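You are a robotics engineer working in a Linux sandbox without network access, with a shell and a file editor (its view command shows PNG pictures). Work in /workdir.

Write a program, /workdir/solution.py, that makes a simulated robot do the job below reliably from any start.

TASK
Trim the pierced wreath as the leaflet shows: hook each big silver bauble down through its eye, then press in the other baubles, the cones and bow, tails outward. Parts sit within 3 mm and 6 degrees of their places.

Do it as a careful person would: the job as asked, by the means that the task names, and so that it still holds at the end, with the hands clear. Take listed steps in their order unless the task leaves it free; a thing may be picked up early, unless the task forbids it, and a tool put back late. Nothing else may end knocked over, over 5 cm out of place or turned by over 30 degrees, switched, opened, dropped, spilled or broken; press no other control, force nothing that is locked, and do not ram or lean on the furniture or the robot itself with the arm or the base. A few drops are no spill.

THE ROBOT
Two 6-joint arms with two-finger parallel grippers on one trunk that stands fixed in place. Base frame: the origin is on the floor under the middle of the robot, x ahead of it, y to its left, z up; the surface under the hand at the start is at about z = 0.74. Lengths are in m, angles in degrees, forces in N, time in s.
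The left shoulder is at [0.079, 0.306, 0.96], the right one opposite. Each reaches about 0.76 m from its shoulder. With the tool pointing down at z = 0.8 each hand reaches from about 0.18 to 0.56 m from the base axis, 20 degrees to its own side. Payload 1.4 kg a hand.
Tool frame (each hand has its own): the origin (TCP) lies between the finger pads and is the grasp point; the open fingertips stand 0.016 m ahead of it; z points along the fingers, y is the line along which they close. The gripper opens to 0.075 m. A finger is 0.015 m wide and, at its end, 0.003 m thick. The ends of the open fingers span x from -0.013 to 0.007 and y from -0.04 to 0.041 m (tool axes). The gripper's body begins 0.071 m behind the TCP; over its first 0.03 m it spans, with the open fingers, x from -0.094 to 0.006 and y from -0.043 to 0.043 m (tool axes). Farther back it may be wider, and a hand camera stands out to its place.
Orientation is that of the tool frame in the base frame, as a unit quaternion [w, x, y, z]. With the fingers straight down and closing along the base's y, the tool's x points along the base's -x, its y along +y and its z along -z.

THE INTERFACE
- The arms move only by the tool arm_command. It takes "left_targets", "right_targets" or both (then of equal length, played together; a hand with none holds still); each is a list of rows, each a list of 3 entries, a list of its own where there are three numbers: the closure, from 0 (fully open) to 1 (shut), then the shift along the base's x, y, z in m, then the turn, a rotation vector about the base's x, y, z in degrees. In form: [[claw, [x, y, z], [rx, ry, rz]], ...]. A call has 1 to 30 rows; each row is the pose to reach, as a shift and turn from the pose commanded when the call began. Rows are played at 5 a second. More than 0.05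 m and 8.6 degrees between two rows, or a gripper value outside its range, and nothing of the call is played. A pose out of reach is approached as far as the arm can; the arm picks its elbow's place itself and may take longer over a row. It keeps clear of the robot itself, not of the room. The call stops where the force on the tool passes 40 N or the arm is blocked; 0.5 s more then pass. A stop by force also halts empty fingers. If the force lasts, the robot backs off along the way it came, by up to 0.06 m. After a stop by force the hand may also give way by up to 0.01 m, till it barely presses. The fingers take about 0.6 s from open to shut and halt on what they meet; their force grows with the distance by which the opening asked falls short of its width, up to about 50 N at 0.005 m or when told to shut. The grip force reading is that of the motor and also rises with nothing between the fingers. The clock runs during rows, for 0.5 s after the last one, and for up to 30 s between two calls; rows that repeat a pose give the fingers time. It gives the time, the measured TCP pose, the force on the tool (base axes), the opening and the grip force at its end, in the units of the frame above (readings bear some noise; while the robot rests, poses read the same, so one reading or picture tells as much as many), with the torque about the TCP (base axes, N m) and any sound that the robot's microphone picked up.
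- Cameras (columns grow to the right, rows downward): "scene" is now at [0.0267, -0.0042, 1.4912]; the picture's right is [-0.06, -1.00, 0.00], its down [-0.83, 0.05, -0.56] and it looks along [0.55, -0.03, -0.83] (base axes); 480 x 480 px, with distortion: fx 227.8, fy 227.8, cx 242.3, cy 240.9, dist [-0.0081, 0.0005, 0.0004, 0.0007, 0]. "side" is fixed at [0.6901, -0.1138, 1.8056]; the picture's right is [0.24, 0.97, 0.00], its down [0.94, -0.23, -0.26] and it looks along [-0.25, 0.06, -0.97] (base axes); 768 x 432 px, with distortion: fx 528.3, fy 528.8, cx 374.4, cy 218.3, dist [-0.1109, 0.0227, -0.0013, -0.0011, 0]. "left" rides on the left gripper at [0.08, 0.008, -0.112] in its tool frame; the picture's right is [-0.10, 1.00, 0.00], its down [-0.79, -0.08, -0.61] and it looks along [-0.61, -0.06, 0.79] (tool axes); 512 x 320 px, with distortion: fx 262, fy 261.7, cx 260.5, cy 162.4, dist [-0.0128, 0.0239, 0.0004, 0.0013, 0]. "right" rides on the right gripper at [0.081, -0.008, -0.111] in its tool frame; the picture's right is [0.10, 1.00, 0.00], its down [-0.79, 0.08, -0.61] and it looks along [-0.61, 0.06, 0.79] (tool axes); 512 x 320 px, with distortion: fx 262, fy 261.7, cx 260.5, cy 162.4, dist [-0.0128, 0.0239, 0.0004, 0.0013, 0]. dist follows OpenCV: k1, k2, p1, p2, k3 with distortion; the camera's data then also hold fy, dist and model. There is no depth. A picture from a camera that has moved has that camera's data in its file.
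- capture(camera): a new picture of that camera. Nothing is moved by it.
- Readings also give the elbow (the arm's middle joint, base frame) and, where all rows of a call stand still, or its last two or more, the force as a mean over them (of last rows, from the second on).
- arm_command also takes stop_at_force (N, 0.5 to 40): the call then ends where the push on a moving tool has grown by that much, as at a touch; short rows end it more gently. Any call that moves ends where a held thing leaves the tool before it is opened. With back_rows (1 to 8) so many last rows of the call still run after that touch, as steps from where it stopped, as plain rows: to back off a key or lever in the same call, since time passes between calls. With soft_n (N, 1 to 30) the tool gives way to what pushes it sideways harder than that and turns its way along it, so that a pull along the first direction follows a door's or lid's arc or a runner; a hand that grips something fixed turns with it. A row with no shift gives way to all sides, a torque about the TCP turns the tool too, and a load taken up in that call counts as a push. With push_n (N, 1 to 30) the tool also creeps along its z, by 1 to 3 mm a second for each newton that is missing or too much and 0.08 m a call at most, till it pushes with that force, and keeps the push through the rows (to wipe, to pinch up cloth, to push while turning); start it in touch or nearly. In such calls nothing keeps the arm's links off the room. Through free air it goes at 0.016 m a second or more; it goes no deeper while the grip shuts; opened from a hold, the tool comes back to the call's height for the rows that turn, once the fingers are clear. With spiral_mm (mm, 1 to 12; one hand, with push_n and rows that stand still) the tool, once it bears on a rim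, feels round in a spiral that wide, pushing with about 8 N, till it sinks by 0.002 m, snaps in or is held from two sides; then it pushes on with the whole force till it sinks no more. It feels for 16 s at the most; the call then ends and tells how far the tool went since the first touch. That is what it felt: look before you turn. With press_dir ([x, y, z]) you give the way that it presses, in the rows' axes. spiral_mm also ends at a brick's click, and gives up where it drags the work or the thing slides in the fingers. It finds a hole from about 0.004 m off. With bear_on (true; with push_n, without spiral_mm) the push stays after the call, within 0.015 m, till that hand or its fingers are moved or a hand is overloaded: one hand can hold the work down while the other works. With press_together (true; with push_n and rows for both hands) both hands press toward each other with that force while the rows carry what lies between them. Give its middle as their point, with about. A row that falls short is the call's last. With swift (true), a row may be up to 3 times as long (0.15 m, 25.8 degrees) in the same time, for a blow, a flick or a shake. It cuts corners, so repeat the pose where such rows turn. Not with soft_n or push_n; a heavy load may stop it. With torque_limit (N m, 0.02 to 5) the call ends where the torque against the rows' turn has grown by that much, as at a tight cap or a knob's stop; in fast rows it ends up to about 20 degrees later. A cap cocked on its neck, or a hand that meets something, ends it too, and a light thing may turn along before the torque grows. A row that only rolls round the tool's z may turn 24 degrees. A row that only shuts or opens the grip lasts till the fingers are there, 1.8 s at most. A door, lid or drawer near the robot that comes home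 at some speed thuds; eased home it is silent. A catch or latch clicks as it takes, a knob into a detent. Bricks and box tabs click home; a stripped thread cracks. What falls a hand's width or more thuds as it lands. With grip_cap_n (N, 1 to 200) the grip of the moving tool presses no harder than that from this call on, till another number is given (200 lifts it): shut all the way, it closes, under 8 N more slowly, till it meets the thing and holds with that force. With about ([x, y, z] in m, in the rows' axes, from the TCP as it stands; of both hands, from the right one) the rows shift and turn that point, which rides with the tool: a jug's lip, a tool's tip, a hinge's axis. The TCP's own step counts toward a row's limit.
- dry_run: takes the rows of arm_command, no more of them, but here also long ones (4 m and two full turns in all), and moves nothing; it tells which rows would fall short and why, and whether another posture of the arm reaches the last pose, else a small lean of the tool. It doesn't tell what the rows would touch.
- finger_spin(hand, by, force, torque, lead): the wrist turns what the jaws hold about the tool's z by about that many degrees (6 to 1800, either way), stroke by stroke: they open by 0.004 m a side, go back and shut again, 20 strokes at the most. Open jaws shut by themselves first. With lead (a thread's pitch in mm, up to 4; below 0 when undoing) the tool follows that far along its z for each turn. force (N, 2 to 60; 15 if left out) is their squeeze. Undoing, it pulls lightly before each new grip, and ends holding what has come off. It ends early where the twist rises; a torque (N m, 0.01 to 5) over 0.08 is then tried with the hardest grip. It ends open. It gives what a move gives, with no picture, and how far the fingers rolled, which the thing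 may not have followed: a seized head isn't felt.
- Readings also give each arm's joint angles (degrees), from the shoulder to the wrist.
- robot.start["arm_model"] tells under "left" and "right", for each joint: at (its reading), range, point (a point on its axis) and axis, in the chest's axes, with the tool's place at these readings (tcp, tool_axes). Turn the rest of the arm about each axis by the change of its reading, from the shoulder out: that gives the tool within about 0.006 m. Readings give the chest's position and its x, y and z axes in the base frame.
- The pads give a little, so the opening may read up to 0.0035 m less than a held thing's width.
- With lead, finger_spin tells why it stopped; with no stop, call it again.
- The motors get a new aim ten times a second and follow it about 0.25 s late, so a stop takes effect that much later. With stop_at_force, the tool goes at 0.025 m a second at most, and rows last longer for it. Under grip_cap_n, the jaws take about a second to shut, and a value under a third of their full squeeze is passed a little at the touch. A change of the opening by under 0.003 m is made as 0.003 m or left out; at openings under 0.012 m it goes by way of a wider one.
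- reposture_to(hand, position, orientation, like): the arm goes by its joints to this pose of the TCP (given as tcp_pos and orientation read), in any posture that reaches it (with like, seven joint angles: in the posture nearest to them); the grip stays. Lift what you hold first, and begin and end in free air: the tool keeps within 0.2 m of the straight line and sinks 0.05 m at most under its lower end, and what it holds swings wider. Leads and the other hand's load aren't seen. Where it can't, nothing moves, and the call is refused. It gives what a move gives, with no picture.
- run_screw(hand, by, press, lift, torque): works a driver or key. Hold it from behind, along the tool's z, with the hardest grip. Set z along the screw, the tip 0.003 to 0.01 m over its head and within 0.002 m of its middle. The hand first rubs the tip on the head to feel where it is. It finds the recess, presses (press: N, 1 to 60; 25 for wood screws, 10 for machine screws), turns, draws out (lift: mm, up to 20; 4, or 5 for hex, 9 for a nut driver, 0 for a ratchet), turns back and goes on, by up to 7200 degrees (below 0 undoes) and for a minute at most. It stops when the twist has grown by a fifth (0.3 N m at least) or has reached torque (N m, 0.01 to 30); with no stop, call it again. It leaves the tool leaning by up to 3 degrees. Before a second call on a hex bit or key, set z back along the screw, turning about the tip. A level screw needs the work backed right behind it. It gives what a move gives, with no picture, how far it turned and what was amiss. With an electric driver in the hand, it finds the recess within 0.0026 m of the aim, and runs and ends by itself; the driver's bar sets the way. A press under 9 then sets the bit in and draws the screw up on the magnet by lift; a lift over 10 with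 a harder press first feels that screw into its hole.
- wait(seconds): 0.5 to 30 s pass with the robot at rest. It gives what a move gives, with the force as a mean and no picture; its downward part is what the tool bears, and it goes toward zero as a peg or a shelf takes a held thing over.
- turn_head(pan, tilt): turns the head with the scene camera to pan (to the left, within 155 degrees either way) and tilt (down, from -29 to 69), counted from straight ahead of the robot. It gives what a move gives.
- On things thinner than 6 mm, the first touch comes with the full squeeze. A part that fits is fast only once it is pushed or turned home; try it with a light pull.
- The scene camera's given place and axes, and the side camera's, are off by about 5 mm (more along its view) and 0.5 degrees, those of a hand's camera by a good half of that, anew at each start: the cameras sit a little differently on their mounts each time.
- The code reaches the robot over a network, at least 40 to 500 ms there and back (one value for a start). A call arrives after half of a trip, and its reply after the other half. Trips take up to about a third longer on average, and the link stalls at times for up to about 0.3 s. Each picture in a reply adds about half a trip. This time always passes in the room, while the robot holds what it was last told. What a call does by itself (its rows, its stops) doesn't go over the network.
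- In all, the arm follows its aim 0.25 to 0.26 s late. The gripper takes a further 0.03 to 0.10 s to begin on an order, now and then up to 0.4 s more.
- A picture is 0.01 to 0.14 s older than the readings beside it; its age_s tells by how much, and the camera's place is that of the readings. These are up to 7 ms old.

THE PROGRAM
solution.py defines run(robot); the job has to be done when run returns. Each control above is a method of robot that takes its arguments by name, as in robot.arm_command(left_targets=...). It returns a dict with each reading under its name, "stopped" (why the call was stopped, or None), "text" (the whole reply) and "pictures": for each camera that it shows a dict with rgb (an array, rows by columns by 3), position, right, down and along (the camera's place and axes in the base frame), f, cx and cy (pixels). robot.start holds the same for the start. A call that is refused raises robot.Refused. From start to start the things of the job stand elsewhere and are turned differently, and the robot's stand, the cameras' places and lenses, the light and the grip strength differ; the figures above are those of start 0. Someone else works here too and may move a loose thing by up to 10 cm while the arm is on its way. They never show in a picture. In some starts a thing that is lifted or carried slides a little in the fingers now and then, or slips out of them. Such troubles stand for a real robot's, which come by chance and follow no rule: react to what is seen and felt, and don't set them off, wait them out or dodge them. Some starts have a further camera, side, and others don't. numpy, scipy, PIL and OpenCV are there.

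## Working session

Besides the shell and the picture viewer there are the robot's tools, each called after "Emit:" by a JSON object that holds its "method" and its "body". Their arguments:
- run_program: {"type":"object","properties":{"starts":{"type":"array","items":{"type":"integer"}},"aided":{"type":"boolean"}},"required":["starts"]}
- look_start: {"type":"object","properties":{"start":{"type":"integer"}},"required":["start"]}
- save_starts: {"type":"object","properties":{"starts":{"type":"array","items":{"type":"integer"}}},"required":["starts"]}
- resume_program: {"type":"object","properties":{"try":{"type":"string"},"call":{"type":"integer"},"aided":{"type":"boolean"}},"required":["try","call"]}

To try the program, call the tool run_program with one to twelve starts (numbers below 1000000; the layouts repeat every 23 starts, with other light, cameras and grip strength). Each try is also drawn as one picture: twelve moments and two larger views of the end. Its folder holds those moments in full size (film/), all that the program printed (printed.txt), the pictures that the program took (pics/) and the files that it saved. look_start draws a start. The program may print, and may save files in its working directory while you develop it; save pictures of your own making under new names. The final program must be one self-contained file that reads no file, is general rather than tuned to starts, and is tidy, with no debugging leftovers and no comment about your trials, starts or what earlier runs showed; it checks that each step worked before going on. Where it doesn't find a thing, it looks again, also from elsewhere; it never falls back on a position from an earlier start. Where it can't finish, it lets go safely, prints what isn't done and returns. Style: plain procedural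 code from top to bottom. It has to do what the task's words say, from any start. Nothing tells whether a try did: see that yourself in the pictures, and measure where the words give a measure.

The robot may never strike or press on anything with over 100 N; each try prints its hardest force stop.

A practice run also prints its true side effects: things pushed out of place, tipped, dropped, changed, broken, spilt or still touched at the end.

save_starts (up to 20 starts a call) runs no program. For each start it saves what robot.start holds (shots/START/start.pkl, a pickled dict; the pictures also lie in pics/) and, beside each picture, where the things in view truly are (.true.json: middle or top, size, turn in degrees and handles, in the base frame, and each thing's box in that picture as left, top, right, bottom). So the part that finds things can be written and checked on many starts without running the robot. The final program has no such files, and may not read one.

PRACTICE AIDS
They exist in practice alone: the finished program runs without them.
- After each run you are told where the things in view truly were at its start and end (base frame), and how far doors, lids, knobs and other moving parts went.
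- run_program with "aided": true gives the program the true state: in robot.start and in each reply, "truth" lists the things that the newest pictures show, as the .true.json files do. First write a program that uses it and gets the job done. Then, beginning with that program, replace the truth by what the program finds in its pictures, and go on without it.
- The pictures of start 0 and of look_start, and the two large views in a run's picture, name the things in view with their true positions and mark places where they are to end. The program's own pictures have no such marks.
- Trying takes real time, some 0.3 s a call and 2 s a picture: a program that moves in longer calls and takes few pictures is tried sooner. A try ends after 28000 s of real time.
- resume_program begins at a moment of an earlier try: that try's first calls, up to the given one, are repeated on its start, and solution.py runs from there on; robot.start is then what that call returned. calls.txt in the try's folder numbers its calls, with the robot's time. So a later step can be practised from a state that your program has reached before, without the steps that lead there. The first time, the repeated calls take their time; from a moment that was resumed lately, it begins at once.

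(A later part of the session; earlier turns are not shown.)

```bash
cd /workdir && cat src/g_hands.py src/i_carry.py | head -c 29000
```

```text
# ---------------------------------------------------------------- fine moves

# Joints stick and then slip, the elbow by several millimetres, so near the work it is kept still.
JOINT_SETS = np.array(list(itertools.product((False, True), repeat=6)))[1:]
SLIP = np.array([0.06, 0.15, 0.4, 0.14, 0.17, 0.12])
SHOULDER, ELBOW = np.eye(6)[1], np.eye(6)[2]
PINCH = np.array([0, 0, 0.01])


def way_up(T):
    """Straight up from a pose, or slanting forward where the trunk hangs over it."""
    return unit(UP + np.multiply.outer(between(T[..., 0, 3], 0.23, 0.19), [0.7, 0, 0]))


def way_out(T):
    """The steepest direction in which the open fingers at the tool pose T can leave what lies between them."""
    return unit(way_up(T) - T[..., :3, 1] * (T[..., :3, 1] * way_up(T)).sum(-1, keepdims=True))


def creep(arm, waypoints):
    """Pass through close joint waypoints. Moving joints are led by their friction, which is learnt on the spot;
    the aims of the others are put in the middle of it, so that they do not slip."""
    goal = waypoints[-1]
    moving = np.abs(goal - arm.q) > 0.03 * DEG
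    way = (np.sign(goal - arm.q) * moving).astype(int)
    goal, joints = goal + 0.8 * (way - arm.lean) * moving * UNLOADED * BACKLASH, np.arange(6)
    lead = friction_lag(arm, goal, way * [1.1, 1.15, 1, 1, 0.9, 0.9]) + arm.leads[way, joints]
    aims = [arm.aim]
    for q in [*waypoints[:-1], goal]:
        aims += ramp(arm, aims[-1], np.where(moving, q, arm.q) + lead, 0.4)
    play(arm, aims[1:] + aims[-1:] * 3)
    arm.way = way
    arm.leads[way, joints] += np.clip(0.8 * (goal - arm.q), -0.3 * DEG, 0.5 * DEG) * moving


def miss_at(arm, goal, point):
    """The step from the tool to the pose goal, taken at a point that is given in the tool frame."""
    return difference(goal @ pose(point), tool_of(arm) @ pose(point))


def leverage(arm, q, point):
    """How a point of the tool moves and turns with each joint."""
    return jacobian(arm, q, carry(true_tool(arm, q), point[None])[0])


def steer(arm, goal, point, across=0.6 * MM, along=2 * MM):
    """Bring a point of the tool finely to a pose, moving only the joints that are worth it.
    It may miss by so much across and along the arc on which the shoulder moves it."""
    arc = unit(leverage(arm, arm.q, point)[:3, 1])
    weights = np.eye(6) * 2 / DEG
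    weights[:3, :3] = 2 * (np.eye(3) / across + np.outer(arc, arc) * (1 / along - 1 / across))
    for _ in range(10):
        miss = weights @ miss_at(arm, goal, point)
        if norm(miss[:3]) < 2 and norm(miss[3:]) < 3.5:
            return True
        A = weights @ leverage(arm, arm.q, point) * DEG
        parts = A * JOINT_SETS[:, None, :]
        steps = np.linalg.solve(np.swapaxes(parts, 1, 2) @ parts + 2 * np.eye(6), (miss @ parts)[..., None])[..., 0]
        costs = ((steps @ A.T - miss) ** 2).sum(1) + 2 * (steps ** 2).sum(1) + JOINT_SETS @ (SLIP ** 2 * (A ** 2).sum(0))
        creep(arm, [arm.q + steps[costs.argmin()] * DEG])
    return False


def elbow_still(arm, q, goal, point):
    """Joint angles near q, with the same elbow, that put a point of the tool where the pose goal has it."""
    weights = np.repeat([1 / (0.3 * MM), 1 / DEG], 3)
    for _ in range(4):
        miss = difference(goal @ pose(point), true_tool(arm, q, arm.lean) @ pose(point)) * weights
        q = q + np.linalg.lstsq(leverage(arm, q, point) * weights[:, None] * (1 - ELBOW), miss, rcond=None)[0]
    return q, norm(miss)


def glide(arm, goal, point=PINCH, step=0.005):
    """Move a point of the tool on a straight line to a pose nearby, with the elbow still if that will do."""
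    start = tool_of(arm) @ pose(point)
    change = difference(goal @ pose(point), start)
    count = int(max(norm(change[:3]) / step, norm(change[3:]) * 0.1 / step)) + 1
    poses = nudged(start, np.linspace(0, 1, count + 1)[:, None] * change) @ pose(-point)
    if elbow_still(arm, arm.q, goal, point)[1] < 1.6:
        line = np.array([elbow_still(arm, arm.q, T, point)[0] for T in poses])
    else:
        line = joints_for(arm, poses, arm.lean)
    if joint_room(line).min() < -DEG:
        raise Trouble(f"the {arm.name} arm cannot go straight on")
    creep(arm, line[1:] - line[0] + arm.q)


def short_of(arm, goal, point, shift):
    """The pose, off the pose goal by a shift, from which the tool gets there with the elbow still."""
    q, turned = elbow_still(arm, joints_for(arm, goal, arm.lean), shifted(goal, shift), point)
    return true_tool(arm, q, arm.lean) if turned < 4 and joint_room(q) > 0 else shifted(goal, shift)


def on_arc(arm, goal, point, rise):
    """The pose, higher than the pose goal by rise, from which the shoulder alone lowers the tool there."""
    q = joints_for(arm, goal, arm.lean)
    return true_tool(arm, q + SHOULDER * rise / leverage(arm, q, point)[2, 1], arm.lean)


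def sink(arm, goal, point):
    """Lower the tool by the shoulder alone, gently, to the height of the pose goal; gives how far it stays above."""
    for _ in range(3):
        above = -miss_at(arm, goal, point)[2]
        if above > 0.4 * MM:
            creep(arm, [arm.q - SHOULDER * above / leverage(arm, arm.q, point)[2, 1]])
    return -miss_at(arm, goal, point)[2]


def aim_to_press(arm, q, force, point):
    """The aim at which the soft joints, at the angles q, press with a force at a point of the tool."""
    give = leverage(arm, q, point)[:3].T @ force / STIFFNESS
    return np.clip(q + give + friction_lag(arm, q, np.clip(give / DEG, -1, 1)), *LIMITS)


def bear(arm, force, point, peak=None):
    """Press with a force at a point of the tool, after a short push with the force peak if one is given."""
    arm.way, arm.leads = np.zeros(6), np.minimum(np.abs(arm.leads), 0.3 * DEG) * np.sign(arm.leads)
    aims, pace = [arm.aim], 0.3 if peak is None else 0.6
    for push in [force] if peak is None else [peak, force]:
        aims += ramp(arm, aims[-1], aim := aim_to_press(arm, arm.q, push, point), pace) + [aim] * 3
    play(arm, aims[1:])


def relax(arm):
    """Take all force off the tool."""
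    bear(arm, np.zeros(3), np.zeros(3))


# ---------------------------------------------------------------- taking and putting

FIRM_GRIP, LIGHT_GRIP = 35, 8
GIVE = {"hook": 2 * MM}
TURNS_IN_HAND = (0, 9, -9, 18, -18, 30, -30, 44, -44)


def approach(part, leg, gap):
    """Bring the open hand over a part and see from there just where it is; gives the correction to the wreath's frame."""
    arm, goal = leg.arm, part.pose @ leg.grip
    hover = joints_for(arm, shifted(goal, APPROACH * way_out(goal)))
    make_way(arm, hover)
    set_fingers(arm, gap)
    travel(arm, hover)
    view = look(arm)
    correction = register(view) if is_on_wreath(part.pose) else np.eye(4)
    fit = fit_part(part, [view], part.pose, spring([1.2 * MM, 1.2 * MM, 0.4 * MM], 0.7 * DEG), (6, 4, 3, 2))
    print("  before the grip", difference(fit.pose, part.pose) * np.repeat([1e3, 1 / DEG], 3), fit.met, fit.expected)  #D
    if fit.met.sum() < 0.35 * fit.expected.sum():
        raise Trouble(f"the {part.kind} part has moved")
    part.pose = settled(part.shape, fit.pose)
    return correction


def touch_down(arm, goal):
    """Lower the fingertips onto what lies under the pose goal; if they slide or stay high, do it again."""
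    aimed = goal
    for attempts_left in (2, 1, 0):
        near = on_arc(arm, aimed, PINCH, 2.5 * MM)
        glide(arm, near)
        steer(arm, near, PINCH, MM, 2 * MM)
        sink(arm, aimed, PINCH)
        bear(arm, -3 * UP, PINCH)
        if miss_at(arm, goal, PINCH)[2] < -1.5 * MM:
            bear(arm, -5 * UP, PINCH)
        relax(arm)
        miss = miss_at(arm, goal, PINCH)[:3]
        if norm(miss[:2]) < 2 * MM and miss[2] > -2.5 * MM or not attempts_left:
            return
        print("  slid", miss * 1e3)  #D
        glide(arm, shifted(tool_of(arm), 4 * MM * UP))
        aimed = shifted(aimed, miss * [0.5, 0.5, 0])


def reach_in(arm, goal, way, low):
    """Bring the hand into a pose from the given way; where that is low, down till the fingertips touch."""
    ready = short_of(arm, goal, PINCH, 0.022 * way)
    glide(arm, ready, PINCH, 0.008)
    steer(arm, ready, PINCH, 1.5 * MM, 5 * MM)
    if low:
        touch_down(arm, goal)
    else:
        glide(arm, goal)
        steer(arm, goal, PINCH, MM, 2 * MM)
    dev_show(arm, "at grip %s" % (miss_at(arm, goal, PINCH) * np.repeat([1e3, 1 / DEG], 3)))  #D


def is_low(part, leg):
    """Whether the fingertips come down on what the part lies on."""
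    return placed(part.pose @ leg.grip, hand_spheres(leg.width))[:, 2].min() - support(part.pose[None, :3, 3])[0][0] < 2 * MM


def is_askew(leg):
    return norm(difference(leg.grip, leg.squared)[3:]) > 3 * DEG


def back_off(arm, width, way):
    """Open the fingers a little beyond a width and draw them back along a way."""
    relax(arm)
    set_fingers(arm, max(arm.gap + 0.002, width) + 2 * RELEASE)
    start = tool_of(arm)
    glide(arm, short_of(arm, start, PINCH, 0.022 * way))
    glide(arm, shifted(start, APPROACH * way), PINCH, 0.008)


def close_on(part, leg, T, way, low):
    """Bring the fingers around a part at the pose T and shut them on it."""
    arm = leg.arm
    reach_in(arm, T @ leg.grip, way, low)
    off = difference(inverse(tool_of(arm)) @ T, inverse(leg.grip))
    try:
        set_fingers(arm, 0, grip_cap_n=LIGHT_GRIP if is_askew(leg) else FIRM_GRIP)
        dev_show(arm, "closed on %.1f" % (leg.width * 1e3))  #D
        if not leg.width - GIVE.get(part.kind, 0.005) < arm.gap < leg.width + 0.003 + 0.002 * is_askew(leg):
            raise Trouble(f"the {part.kind} part was not gripped as planned")
    except Trouble:
        back_off(arm, leg.width + PLAY, way)
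        raise
    part.holder, part.width, part.gap = arm, leg.width, arm.gap
    part.in_hand = nudged(inverse(leg.grip), off * [1, 0, not low, 0, 1, 0])


def take(part, leg):
    """Grip a part as planned; gives the correction from the arm's frame to the wreath's."""
    correction = approach(part, leg, leg.width + 2 * PLAY)
    T = inverse(correction) @ part.pose
    close_on(part, leg, T, way_out(T @ leg.grip), is_low(part, leg))
    return correction


def rake(part, leg):
    """Push or draw a lying part with the fingertips to where it is easier to grip."""
    approach(part, leg, leg.width)
    start, low, way = part.pose @ leg.grip, is_low(part, leg), unit(leg.shift)
    reach_in(leg.arm, start, way_out(start), low)
    for share in (0.34, 0.67, 1):
        glide(leg.arm, shifted(start, share * (leg.shift + 4 * MM * way) - low * MM * UP), PINCH, 0.004)
    part.pose, end = shifted(part.pose, leg.shift), tool_of(leg.arm)
    dev_show(leg.arm, "raked")  #D
    glide(leg.arm, shifted(end, 0.01 * way_up(end) - 0.003 * way))
    glide(leg.arm, shifted(end, APPROACH * way_up(end)), PINCH, 0.008)


def has_slipped(part):
    """Whether the fingers have closed further on a held part: it may then hang in them any way, or be gone."""
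    return abs(part.holder.gap - part.gap) > 0.001 + 0.05 * part.gap


def check_grip(part):
    if has_slipped(part):
        raise Trouble(f"the {part.kind} part has slipped in the fingers")


def set_upright(part):
    """Right a gripped part that leans in a hole: if it were pulled so, it would jam and take the hole along."""
    arm = part.holder
    pivot = carry(part.in_hand, part.shape.marks[:1] + 0.01 * UP)[0]
    lean = np.cross((tool_of(arm) @ part.in_hand)[:3, 2], UP)
    if norm(lean) > 1.5 * DEG:
        goal = nudged(tool_of(arm) @ pose(pivot), np.r_[MM * UP, lean]) @ pose(-pivot)
        glide(arm, goal, pivot)
        steer(arm, goal, pivot, MM, 3 * MM)


def is_inserted(part):
    """Whether the stem or leg of a held part is in a hole of the wreath."""
    return part.kind != "silver" and depth_of(part, tool_of(part.holder) @ part.in_hand) > 3 * MM


def draw_out(part):
    """Draw a held part straight up from the wreath; if that comes along, put it back and let go."""
    arm, inserted = part.holder, is_inserted(part)
    start, tip = tool_of(arm), carry(part.in_hand, part.shape.marks[:1])[0]
    glide(arm, shifted(start, (depth_of(part, start @ part.in_hand) + 0.01) * UP), tip, 0.003)
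    if inserted:
        world.wreath_sure = False
        try:
            register(look(arm))
        except WreathLost:
            glide(arm, start, tip)
            let_go(part)
            raise


def lift(part, leg):
    """Lift a gripped part; if it slips, put it back."""
    arm, standing = part.holder, part.kind != "silver" and part.pose[2, 2] > np.cos(15 * DEG)
    start, tip = tool_of(arm), carry(part.in_hand, part.shape.marks[:1])[0] if standing else PINCH
    if standing:
        set_upright(part)
    upright = tool_of(arm)
    if is_inserted(part):
        draw_out(part)
    try:
        glide(arm, shifted(upright, 0.04 * way_up(upright)), tip, 0.004 if standing else 0.007)
        if is_askew(leg):
            set_fingers(arm, 0, grip_cap_n=FIRM_GRIP)
            part.gap, part.in_hand = max(arm.gap, part.width - 0.002), inverse(leg.squared)
        check_grip(part)
    except Trouble:
        glide(arm, shifted(start, 0.002 * UP), tip)
        let_go(part)
        raise
    part.presses, part.snapped = 0, False


def clear_of_hand(arm, eyes, points):
    """Whether the line of sight from each eye through each point passes the arm's gripper with a margin."""
    frame = inverse(tool_of(arm))
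    eyes, points = carry(frame, eyes)[:, None], carry(frame, points)
    clear = np.ones((len(eyes), len(points)), bool)
    for piece in gripper_pieces(arm.gap) + BODY_PIECES:
        faces = np.unique(ConvexHull(piece).equations.round(5), axis=0)
        slope = (points - eyes) @ faces[:, :3].T + 1e-12
        meets = (2.5 * MM - faces[:, 3] - eyes @ faces[:, :3].T) / slope
        clear &= np.where(slope < 0, meets, 0).max(-1) > np.where(slope > 0, meets, np.inf).min(-1)
    return clear


def watch(part, fit):
    """A picture of a held part's stem, leg or eye from the other hand, across the way in which its fit is doubtful."""
    holder, arm = part.holder, other_arm(part.holder)
    marks = carry(tool_of(holder) @ part.in_hand, np.linspace(part.shape.marks[0], part.shape.root, 6))
    q, cameras = standpoints(arm, marks[2], 0.14, 0.42, 72 * DEG)
    eyes, earlier = cameras[:, :3, 3], unit(np.array([view.pose[:3, 3] for view in part.views]) - marks[2])
    sights, doubtful = unit(eyes - marks[2]), np.r_[np.linalg.eigh(tip_doubt(part, fit))[1][:, 1], 0]
    across = np.cross(doubtful, unit(marks[0] - marks[-1])) if part.kind != "silver" else UP
    shown = clear_of_hand(holder, eyes, marks) * (0.5 + 0.5 * plain_behind(eyes, marks))
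    body = placed(tool_of(holder) @ part.in_hand, part.shape.spheres[part.shape.spheres[:, 3] > 0.01])
    shown *= np.array([in_sight(mark, eyes, body) for mark in marks]).T
    merit = (5 * np.abs(sights @ across) + 4 * np.minimum(norm(sights[:, None] - earlier).min(1), 0.5)
             - norm(eyes - marks[2]) / 0.07)
    best = safe_ones(arm, q, merit + 10 * shown.mean(1), 80)
    covers = np.vstack([body] + part_spheres())
    shown = [(shown[i] * in_sight(eyes[i], marks, covers)).mean() for i in best]
    return look_from_best(arm, q[best], merit[best] + 10 * np.array(shown))


def fit_in_hand(part, views, tool, angles):
    """The best fit of a held part, which may have slid in the fingers or turned about the line between them."""
    R, free = np.kron(np.eye(2), tool[:3, :3]), 8 * DEG if part.kind in ("red", "gold") or part.width < 0.005 else 2 * DEG
    stiffness = R @ spring([1.5 * MM, 0.4 * MM * views[0].slack, 1.5 * MM], [free, 5 * DEG, free]) @ R.T
    fits, merits = [], []
    for angle in angles:
        turned = pose(PINCH) @ turn(1, angle * DEG) @ pose(-PINCH)
        fits.append(fit := fit_part(part, views, tool @ turned @ part.in_hand, stiffness))
        merits.append(merit_of(part.shape, fit) - abs(angle) / 4)
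        if is_certain(part, fit) and angle == 0:
            break
    return fits[np.argmax(merits)]


def tip_doubt(part, fit):
    """The covariance of where a fit has the part's tip, as seen from above."""
    lever = np.c_[np.eye(3), np.cross(np.eye(3), fit.pose[:3, :3] @ part.shape.marks[0]).T][:2]
    return lever @ fit.covariance @ lever.T


def is_certain(part, fit):
    """Whether a fit has clearly met the part's stem, leg or eye, from sides enough to tell where its tip is."""
    return proof_of(part.shape, fit) > 9 and np.linalg.eigvalsh(tip_doubt(part, fit))[1] < (1.1 * MM) ** 2


def accept_in_hand(part, fit, tool):
    """Go by a fit of a held part from now on; if that is poor, the part counts as slipped."""
    if share_met(fit) < 0.3:
        part.gap = OPENING
        raise Trouble(f"the {part.kind} part is not seen in the fingers")
    part.in_hand = inverse(tool) @ fit.pose


def measure_in_hand(part):
    """See from both hands how a part sits in the fingers; gives the correction from the arm's frame to the wreath's."""
    arm = part.holder
    part.views = [look(arm)]
    correction = register(part.views[0])
    tool = correction @ tool_of(arm)
    fit = fit_in_hand(part, part.views, tool, [0])
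    for _ in range(3):
        try:
            part.views.append(view := watch(part, fit))
        except Trouble as trouble:
            print(trouble)
            continue
        register(view)
        fit = fit_in_hand(part, part.views, tool, TURNS_IN_HAND)
        print("  in hand", difference(inverse(tool) @ fit.pose, part.in_hand) * np.repeat([1e3, 1 / DEG], 3), fit.met, fit.expected, "proof %.0f" % proof_of(part.shape, fit), "doubt", np.linalg.eigvalsh(tip_doubt(part, fit)) ** .5 * 1e3, dev_truth(part))  #D
        if is_certain(part, fit):
            break
    dev_mark("hand", part, fit.pose, tool)  #D
    if not world.wreath_sure and not any(view.registered for view in part.views):
        raise WreathLost("the wreath is not made out")
    accept_in_hand(part, fit, tool)
    return correction


def depth_of(part, rest):
    """How far a part at rest reaches into the wreath."""
    spheres = placed(rest, part.shape.spheres)
    return max(WREATH_TOP - (spheres[:, 2] - spheres[:, 3]).min(), 0) * is_on_wreath(rest)


def spun_to_suit(part, rest):
    """A resting pose of a round part, spun about its axis so that the hand turns least."""
    if part.kind in ROUND:
        R = rest[:3, :3].T @ (tool_of(part.holder) @ part.in_hand)[:3, :3]
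        return rest @ turn(2, np.arctan2(R[1, 0] - R[0, 1], R[0, 0] + R[1, 1]))
    return rest


def lower(part, rest, correction):
    """Bring a held part down to its rest; tells whether it went in."""
    arm, depth = part.holder, depth_of(part, rest)
    goal = inverse(correction) @ rest @ inverse(part.in_hand)
    tip = carry(part.in_hand, part.shape.marks[:1] * (part.kind != "silver"))[0]
    loose = part.kind == "silver" or not depth
    mouth = goal if loose else shifted(goal, (depth - MM) * UP)
    if joint_room(joints_for(arm, shifted(goal, np.multiply.outer([-0.003, depth + 0.012], UP)))).min() < 0:
        raise Trouble(f"the {arm.name} arm does not reach down")
    above = on_arc(arm, mouth, tip, 4.5 * MM)
    ready = short_of(arm, above, tip, 0.008 * UP)
    glide(arm, ready, tip)
    steer(arm, ready, tip, 1.5 * MM, 4 * MM)
    glide(arm, above, tip)
    steer(arm, above, tip)
    dev_show(arm, "above %s" % (miss_at(arm, above, tip) * np.repeat([1e3, 1 / DEG], 3)))  #D
    stays = sink(arm, shifted(mouth, -3 * MM * UP * (not loose)), tip)
    dev_show(arm, "sunk %s stays %.1f" % (miss_at(arm, mouth, tip) * np.repeat([1e3, 1 / DEG], 3), stays * 1e3))  #D
    if loose:
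        bear(arm, -3 * UP * (depth > 0), tip)
        dev_show(arm, "bears %s" % (miss_at(arm, goal, tip) * np.repeat([1e3, 1 / DEG], 3)))  #D
        return -miss_at(arm, goal, tip)[2] < 3 * MM
    for force in (2, 4, 7):
        if stays < 1.5 * MM:
            glide(arm, shifted(tool_of(arm), miss_at(arm, goal, tip)[2] * UP), tip, 0.003)
        bear(arm, -force * UP, tip)
        dev_show(arm, "bears %.1f %s" % (force, miss_at(arm, goal, tip) * np.repeat([1e3, 1 / DEG], 3)))  #D
        stays = -miss_at(arm, mouth, tip)[2] + 3 * MM
        if norm(miss_at(arm, goal, tip)[:2]) > 6 * MM:
            return False
        if -miss_at(arm, goal, tip)[2] < 0.45 * depth:
            return True
    return False


def press(part, arm, point):
    """Push down harder and harder till something snaps home. An aim far beyond the tool would stop the arm as blocked,
    so the pushes are short and no harder than its posture allows."""
    levers = leverage(arm, arm.q, point)[:3]
    most = 0.2 / norm(levers @ (levers[2] / STIFFNESS))
    part.presses += 1
    for force in (8, 14, 20, 26, 32):
        if "snap" not in world.heard and not part.snapped:
            bear(arm, -4 * UP, point, -min(force, most) * UP)
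            dev_show(arm, "press %d" % min(force, most))  #D
    relax(arm)


def has_snapped(part, place):
    """Whether a part was heard to snap home; it then counts as placed, unless it is to be turned a certain way."""
    part.snapped |= "snap" in world.heard
    if part.snapped and part.kind != "bow":
        part.place = place
    return part.snapped


def let_go(part):
    arm = part.holder
    part.pose, part.holder = tool_of(arm) @ part.in_hand, None
    back_off(arm, part.width, way_out(tool_of(arm)))


def hand_over(part, taker):
    """Pass a held part to the other hand, which takes it as planned."""
    giver, arm, width = part.holder, taker.arm, part.width
    meeting = plan_meeting(part, taker)
    make_way(giver, meeting)
    travel(giver, meeting)
    check_grip(part)
    tool = tool_of(giver)
    set_fingers(arm, taker.width + 2 * PLAY)
    travel(arm, joints_for(arm, tool @ part.in_hand @ taker.grip @ pose(-STANDOFF * UP)))
    part.views = [look(giver), look(arm)]
    part.views[1].slack = 4
    fit = fit_in_hand(part, part.views, tool, TURNS_IN_HAND)
    print("  to pass", difference(inverse(tool) @ fit.pose, part.in_hand) * np.repeat([1e3, 1 / DEG], 3), fit.met, fit.expected, "proof %.0f" % proof_of(part.shape, fit), dev_truth(part))  #D
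    dev_mark("pass", part, fit.pose, tool)  #D
    accept_in_hand(part, fit, tool)
    if room_between((part.in_hand @ taker.grip)[None], np.array([width]), np.array([taker.width]))[0] < MM:
        raise Trouble(f"the {part.kind} part has moved in the fingers")
    part.views[1].slack = 0.3
    T = fit_part(part, part.views[1:], fit.pose, spring(1.5 * MM, 0.3 * DEG), (6, 4, 3, 2)).pose
    close_on(part, taker, T, -(T @ taker.grip)[:3, 2], False)
    back_off(giver, width, -tool[:3, 2])


def check_eye(hook, place):
    """Make sure in the pictures of a held hook that the eye of the bauble in a place still lies over the hole."""
    bauble, home = part_at(place), goals(place)[0]
    fit = fit_part(bauble, hook.views, home, spring(MM, [3 * DEG, 3 * DEG, 10 * DEG]))
    off, proof = carry(fit.pose, bauble.shape.marks)[0] - carry(home, bauble.shape.marks)[0], proof_of(bauble.shape, fit)
    print("  eye", off * 1e3, fit.met, fit.expected, "proof %.0f" % proof)  #D
    gone = fit.met[0] < 0.4 * fit.expected[0] - 10 or proof < -14
    if (gone or proof > 9 and norm(off[:2]) > 3.5 * MM) and not bauble.doubted:
        bauble.doubted, bauble.place = True, None
        set_down(hook)
        raise Trouble("the silver bauble's eye is not over the hole")


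def put(part, leg, place):
    """Carry a held part to its next rest on the way to a place, and leave it there."""
    arm = part.holder
    for _ in range(4):
        if leg.taker:
            return hand_over(part, leg.taker)
        depth = depth_of(part, leg.rest)
        hover = joints_for(arm, shifted(leg.rest, (depth + 0.016) * UP) @ inverse(part.in_hand))
        make_way(arm, hover)
        travel(arm, hover)
        check_grip(part)
        correction = measure_in_hand(part) if depth else np.eye(4)
        leg.rest = spun_to_suit(part, leg.rest)
        if norm(difference(inverse(correction) @ leg.rest, tool_of(arm) @ part.in_hand)[3:]) < 5 * DEG:
            break
        leg = plan(part, goals(place)) or leg
    else:
        raise Trouble(f"the {part.kind} part keeps turning in the fingers")
    if leg.home and part.kind == "hook":
        check_eye(part, place - 3)
    world.heard = ""
    if not lower(part, shifted(leg.rest, leg.lift * UP), correction):
        relax(arm)
        draw_out(part)
        raise Trouble(f"the {part.kind} part does not go in")
    if leg.home and not leg.lift and part.kind != "silver":
        press(part, arm, carry(part.in_hand, part.shape.marks[:1])[0])
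    home = leg.home and has_snapped(part, place)
    print("  left at", difference(correction @ tool_of(arm) @ part.in_hand, leg.rest) * np.repeat([1e3, 1 / DEG], 3))  #D
    let_go(part)
    part.pose, part.failures = shifted(leg.rest, leg.lift * UP * (leg.home and not home)), 0


def turn_home(part, place, correction):
    """Turn a gripped part that already stands in its place till it is as it should be, and press it home."""
    arm, pivot = part.holder, carry(part.in_hand, part.shape.marks[:1] * [1, 1, 0.5] * (part.kind != "silver"))[0]
    rest = nearest_goal(part, place)
    goal = inverse(correction) @ rest @ inverse(part.in_hand)
    level = shifted(goal, (MM - miss_at(arm, goal, pivot)[2]) * UP)
    world.heard = ""
    glide(arm, level, pivot)
    steer(arm, level, pivot, MM, 3 * MM)
    dev_show(arm, "turned %s" % (miss_at(arm, goal, pivot) * np.repeat([1e3, 1 / DEG], 3)))  #D
    bear(arm, -3 * UP, pivot)
    if part.kind != "silver":
        press(part, arm, pivot)
        has_snapped(part, place)
    let_go(part)
    part.pose = rest


def set_down(part):
    """Leave a held part on a free spot of the table, however it is held; a ball inside the ring, where it cannot roll off."""
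    if is_inserted(part):
        return let_go(part)
    arm, count = part.holder, 2000
    T = np.concatenate([turn(2, any_angles(count)) @ tool_of(arm), downward(count, 40 * DEG)])
    inside = np.arange(2 * count) % 4 < 1
    T[:, :2, 3] = world.wreath[:2, 3] + random.uniform([-0.2, -0.4], [0.15, 0.3], (2 * count, 2)) * (1 - 0.9 * inside[:, None])
    spheres = placed(T, np.vstack([hand_spheres(arm.gap + 0.008), load_spheres(arm)]))
    drop = (spheres[..., 2] - spheres[..., 3]).min(1) - TABLE - 0.003
    T[:, 2, 3], spheres[..., 2] = T[:, 2, 3] - drop, spheres[..., 2] - drop[:, None]
    centres = (T @ part.in_hand)[:, :3, 3]
    heights, within = support(centres)
    q, hover = joints_for(arm, T), joints_for(arm, shifted(T, APPROACH * UP))
    room = np.min([room_of(spheres, part, 0.02), within / 3, link_room(arm, q, part)], 0) - (heights > TABLE)
    effort = strain(q) + strain(hover) + joint_distance(arm.q, np.nan_to_num(q)) / 4 - inside * (part.shape.radius > 0)
    best = np.argmax(np.minimum(room, 0.02) - 10 * np.maximum(0.004 - room, 0) - 0.5 * centres[:, 2] - effort / 100)
    make_way(arm, hover[best])
    travel(arm, hover[best])
    glide(arm, T[best])
    let_go(part)
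    part.pose[2, 3] = min(part.pose[2, 3], TABLE + part.shape.core + 0.005)


def poke(part, place):
    """Press a part that stands in its place home with the fingertips."""
    rest = nearest_goal(part, place)
    leg = plan_poke(part, rest)
    arm, correction = leg.arm, approach(part, leg, leg.width)
    T = inverse(correction) @ part.pose
    point = carry(inverse(leg.grip), np.array([POKES[part.kind][0]]) * MM)[0]
    goal = pose(carry(T @ leg.grip, point[None])[0], (rest @ leg.grip)[:3, :3]) @ pose(-point)
    near = on_arc(arm, goal, point, 3.5 * MM)
    ready = short_of(arm, near, point, 0.012 * UP)
    glide(arm, ready, point, 0.008)
    steer(arm, ready, point, 1.5 * MM, 4 * MM)
    glide(arm, near, point)
    steer(arm, near, point, MM, 2 * MM)
    world.heard = ""
    dev_show(arm, "poke from %s" % (miss_at(arm, goal, point) * np.repeat([1e3, 1 / DEG], 3)))  #D
    sink(arm, goal, point)
    bear(arm, -3 * UP, point)
    press(part, arm, point)
    if has_snapped(part, place):
        part.pose = rest
    glide(arm, shifted(tool_of(arm), 0.015 * UP))
    glide(arm, shifted(goal, APPROACH * UP), PINCH, 0.008)
```

```bash
cd /workdir && cat src/g_hands.py src/i_carry.py | tail -c +29001; cat src/j_job.py
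```

```text
# ---------------------------------------------------------------- the job

def set_up():
    """Calibrate the arms and find everything on the table."""
    start_arms()
    for attempts_left in range(3, -1, -1):
        try:
            for arm in world.arms.values():
                park(arm)
            find_leaflet(glance_at_wreath())
            calibrate()
            break
        except Trouble as trouble:
            print(trouble)
            if not attempts_left:
                raise
    search_table(world.arms.values())


def stands_in(part, place):
    """Whether a part stands in the hole of a place, at whatever depth."""
    mouth = carry(world.wreath, polar(HOLE_CIRCLE, PLACES[place][1] * DEG)[None])
    if part.kind == "silver":
        return norm(part.pose[:3, 3] - goals(place)[0, :3, 3]) < 4 * MM
    along = carry(inverse(part.pose), mouth)[0] - part.shape.marks[0]
    return part.pose[2, 2] > np.cos(25 * DEG) and norm(along[:2]) < 4 * MM and along[2] > MM


def off_seat(part, place):
    """How far a part is from its place sideways and in height, whichever way it is turned."""
    local = carry(inverse(world.wreath), part.pose[None, :3, 3])[0] - polar(HOLE_CIRCLE, PLACES[place][1] * DEG)
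    return np.abs([norm(local[:2]), local[2]] - np.array(SEATS[part.kind])[::2] * MM)


def is_fast(part, place):
    """Whether a part has been pressed or hooked into a place, so that the wreath would come along with it."""
    fixed = part_at(place + 3) if part.kind == "silver" else part.presses or part.snapped
    return bool(fixed) and off_seat(part, place).max() < 4 * MM


def is_home(part, place):
    off = difference(part.pose, nearest_goal(part, place))
    if part.kind == "silver":
        return norm(off[:3]) < 3 * MM and norm(off[3:]) < (5 if is_fast(part, place) or world.steps[place] > 5 else 4) * DEG
    seated = is_fast(part, place) and (part.snapped or off_seat(part, place)[1] < 2 * MM)
    return seated and (part.kind != "bow" or abs(off[5]) < 3.5 * DEG)


def is_lying(part):
    """Whether a part lies loose on the table or a board, not in a hole."""
    spheres = placed(part.pose, part.shape.spheres)
    return not is_on_wreath(part.pose) and (spheres[:, 2] - spheres[:, 3]).min() > support(part.pose[None, :3, 3])[0][0] - 3 * MM


def free_parts(place):
    """The parts that may go to a place: of its kind and not in another place of that kind."""
    kind = PLACES[place][0]
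    others = [other for other, (host, _) in enumerate(PLACES) if host == kind != "silver" and other != place]
    return [part for part in world.parts if part.kind == kind and part.place is None
            and (part.holder or not any(stands_in(part, other) for other in others))]


def choose_part(place):
    """The part to go on with for a place: the one in hand, else the nearest that has not given trouble."""
    kind, goal = PLACES[place][0], goals(place)[0]
    if missing(kind) and not any(part.holder or part.failures < 5 for part in free_parts(place)):
        world.steps[place] += 3
        search_table(world.arms.values())
    if not free_parts(place):
        raise Trouble(f"no {kind} part is to be found")
    return min(free_parts(place), key=lambda part: (part.holder is None, not stands_in(part, place), part.failures // 5,
                                                    part is not world.current, norm(part.pose[:3, 3] - goal[:3, 3])))


def find_way(part, ends):
    """The next leg toward one of the poses ends, or None; the grips are drawn by chance, so a second search may find one."""
    return plan(part, ends) or plan(part, ends)


def go_on_with_held(part, place):
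    if leg := not has_slipped(part) and not is_inserted(part) and find_way(part, goals(place)):
        put(part, leg, place)
    else:
        set_down(part)


def drive_home(part, place):
    """Press on a part that stands in its place, or grip it there to turn and press it."""
    rest = nearest_goal(part, place)
    if part.kind != "silver" and abs(difference(part.pose, rest)[5]) < 3.5 * DEG and (part.failures + part.presses) % 3 < 2:
        return poke(part, place)
    leg = find_way(part, rest[None])
    if not leg or not leg.home:
        raise Trouble(f"there is no room to grip the {part.kind} part in its place")
    turn_home(part, place, take(part, leg))


def advance(place):
    """Take the next step toward filling a place."""
    part = world.current = choose_part(place)
    if part.holder:
        return go_on_with_held(part, place)
    if not examine(part) or not is_new(part):
        forget(part)
        adopt_parts(part.views, 2)
        raise Trouble(f"the {part.kind} part is not where it was")
    off = difference(part.pose, nearest_goal(part, place))
    print("  off", off * np.repeat([1e3, 1 / DEG], 3), stands_in(part, place), is_fast(part, place))  #D
    dev_mark("seen", part, part.pose)  #D
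    if is_home(part, place):
        part.place = place
        return
    if not any(part is free for free in free_parts(place)):
        return
    started = part.kind != "silver" and stands_in(part, place) and part.presses < 4 and norm(off[3:]) < 40 * DEG
    if started or is_fast(part, place):
        return drive_home(part, place)
    check_neighbours(part)
    leg = find_way(part, goals(place))
    if is_lying(part) and part.strokes < 7 and (leg is None or part.failures > 2 + 2 * part.strokes):
        part.strokes += 1
        if stroke := plan_stroke(part):
            return rake(part, stroke)
    if leg is None:
        raise Trouble(f"there is no way to bring the {part.kind} part to its place")
    take(part, leg)
    lift(part, leg)
    put(part, leg, place)


def fill(place, patience):
    """Work on a place till its part is home or so many steps have been spent on it."""
    while not part_at(place) and world.steps[place] < patience and (PLACES[place][0] != "hook" or part_at(place - 3)):
        print("STEP place", place, "n", world.robot.n, "t %.0f" % world.robot.clock)  #D
        world.steps[place] += 1
        try:
            try:
                advance(place)
                world.wreath_sure = False
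            except WreathLost as trouble:
                print(trouble)
                find_wreath_again()
        except Trouble as trouble:
            print(trouble)
            if world.current:
                world.current.failures += 1
        dev_checkpoint()  #D
    free_hands()
    for part in world.parts:
        part.views = []


def free_hands():
    """Set down whatever is held, or let it go where it is if there is no way to a free spot."""
    for part in world.parts:
        for way in (set_down, set_down, set_down, let_go):
            try:
                if part.holder:
                    way(part)
            except Trouble as trouble:
                print(trouble)


def inspect():
    """Look over the wreath; a part that does not show as it should has to be looked at closely."""
    views = []
    for arm in [*world.arms.values()] * 2:
        views.append(look_at_wreath(arm, 0.24, 0.34))
        register(views[-1])
    for part in world.parts:
        if part.place is not None:
            home = nearest_goal(part, part.place)
            fit = fit_part(part, views, home, spring(1.5 * MM, 3 * DEG), (4, 3, 2, 2))
            off = difference(fit.pose, home)
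            print("  inspect", part.place, part.kind, off * np.repeat([1e3, 1 / DEG], 3), fit.met, fit.expected)  #D
            if fit.met.sum() < 0.35 * fit.expected.sum() or norm(off[:3]) > 3 * MM or norm(off[3:]) > 5 * DEG:
                part.place = None


def trim(count, patiences=(12, 20)):
    """Fill the first so many places in their order, and go over those again that are left."""
    for patience in patiences:
        for place in range(count):
            fill(place, patience)


def do_job():
    for count in (3, 6, len(PLACES)):
        trim(count)
    try:
        inspect()
    except WreathLost:
        find_wreath_again()
        inspect()
    trim(len(PLACES), [24])


def run(robot):
    world.robot = robot
    try:
        set_up()
        do_job()
    except Trouble as trouble:
        print(trouble)
    finish()


def finish():
    """Get the hands clear and tell what is left undone."""
    free_hands()
    for arm in world.arms.values():
        try:
            park(arm)
        except Trouble as trouble:
            print(trouble)
    for place, (kind, angle) in enumerate(PLACES):
        if not part_at(place):
            print(f"Not done: the {kind} part at {angle:.0f} degrees on the wreath.")
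```

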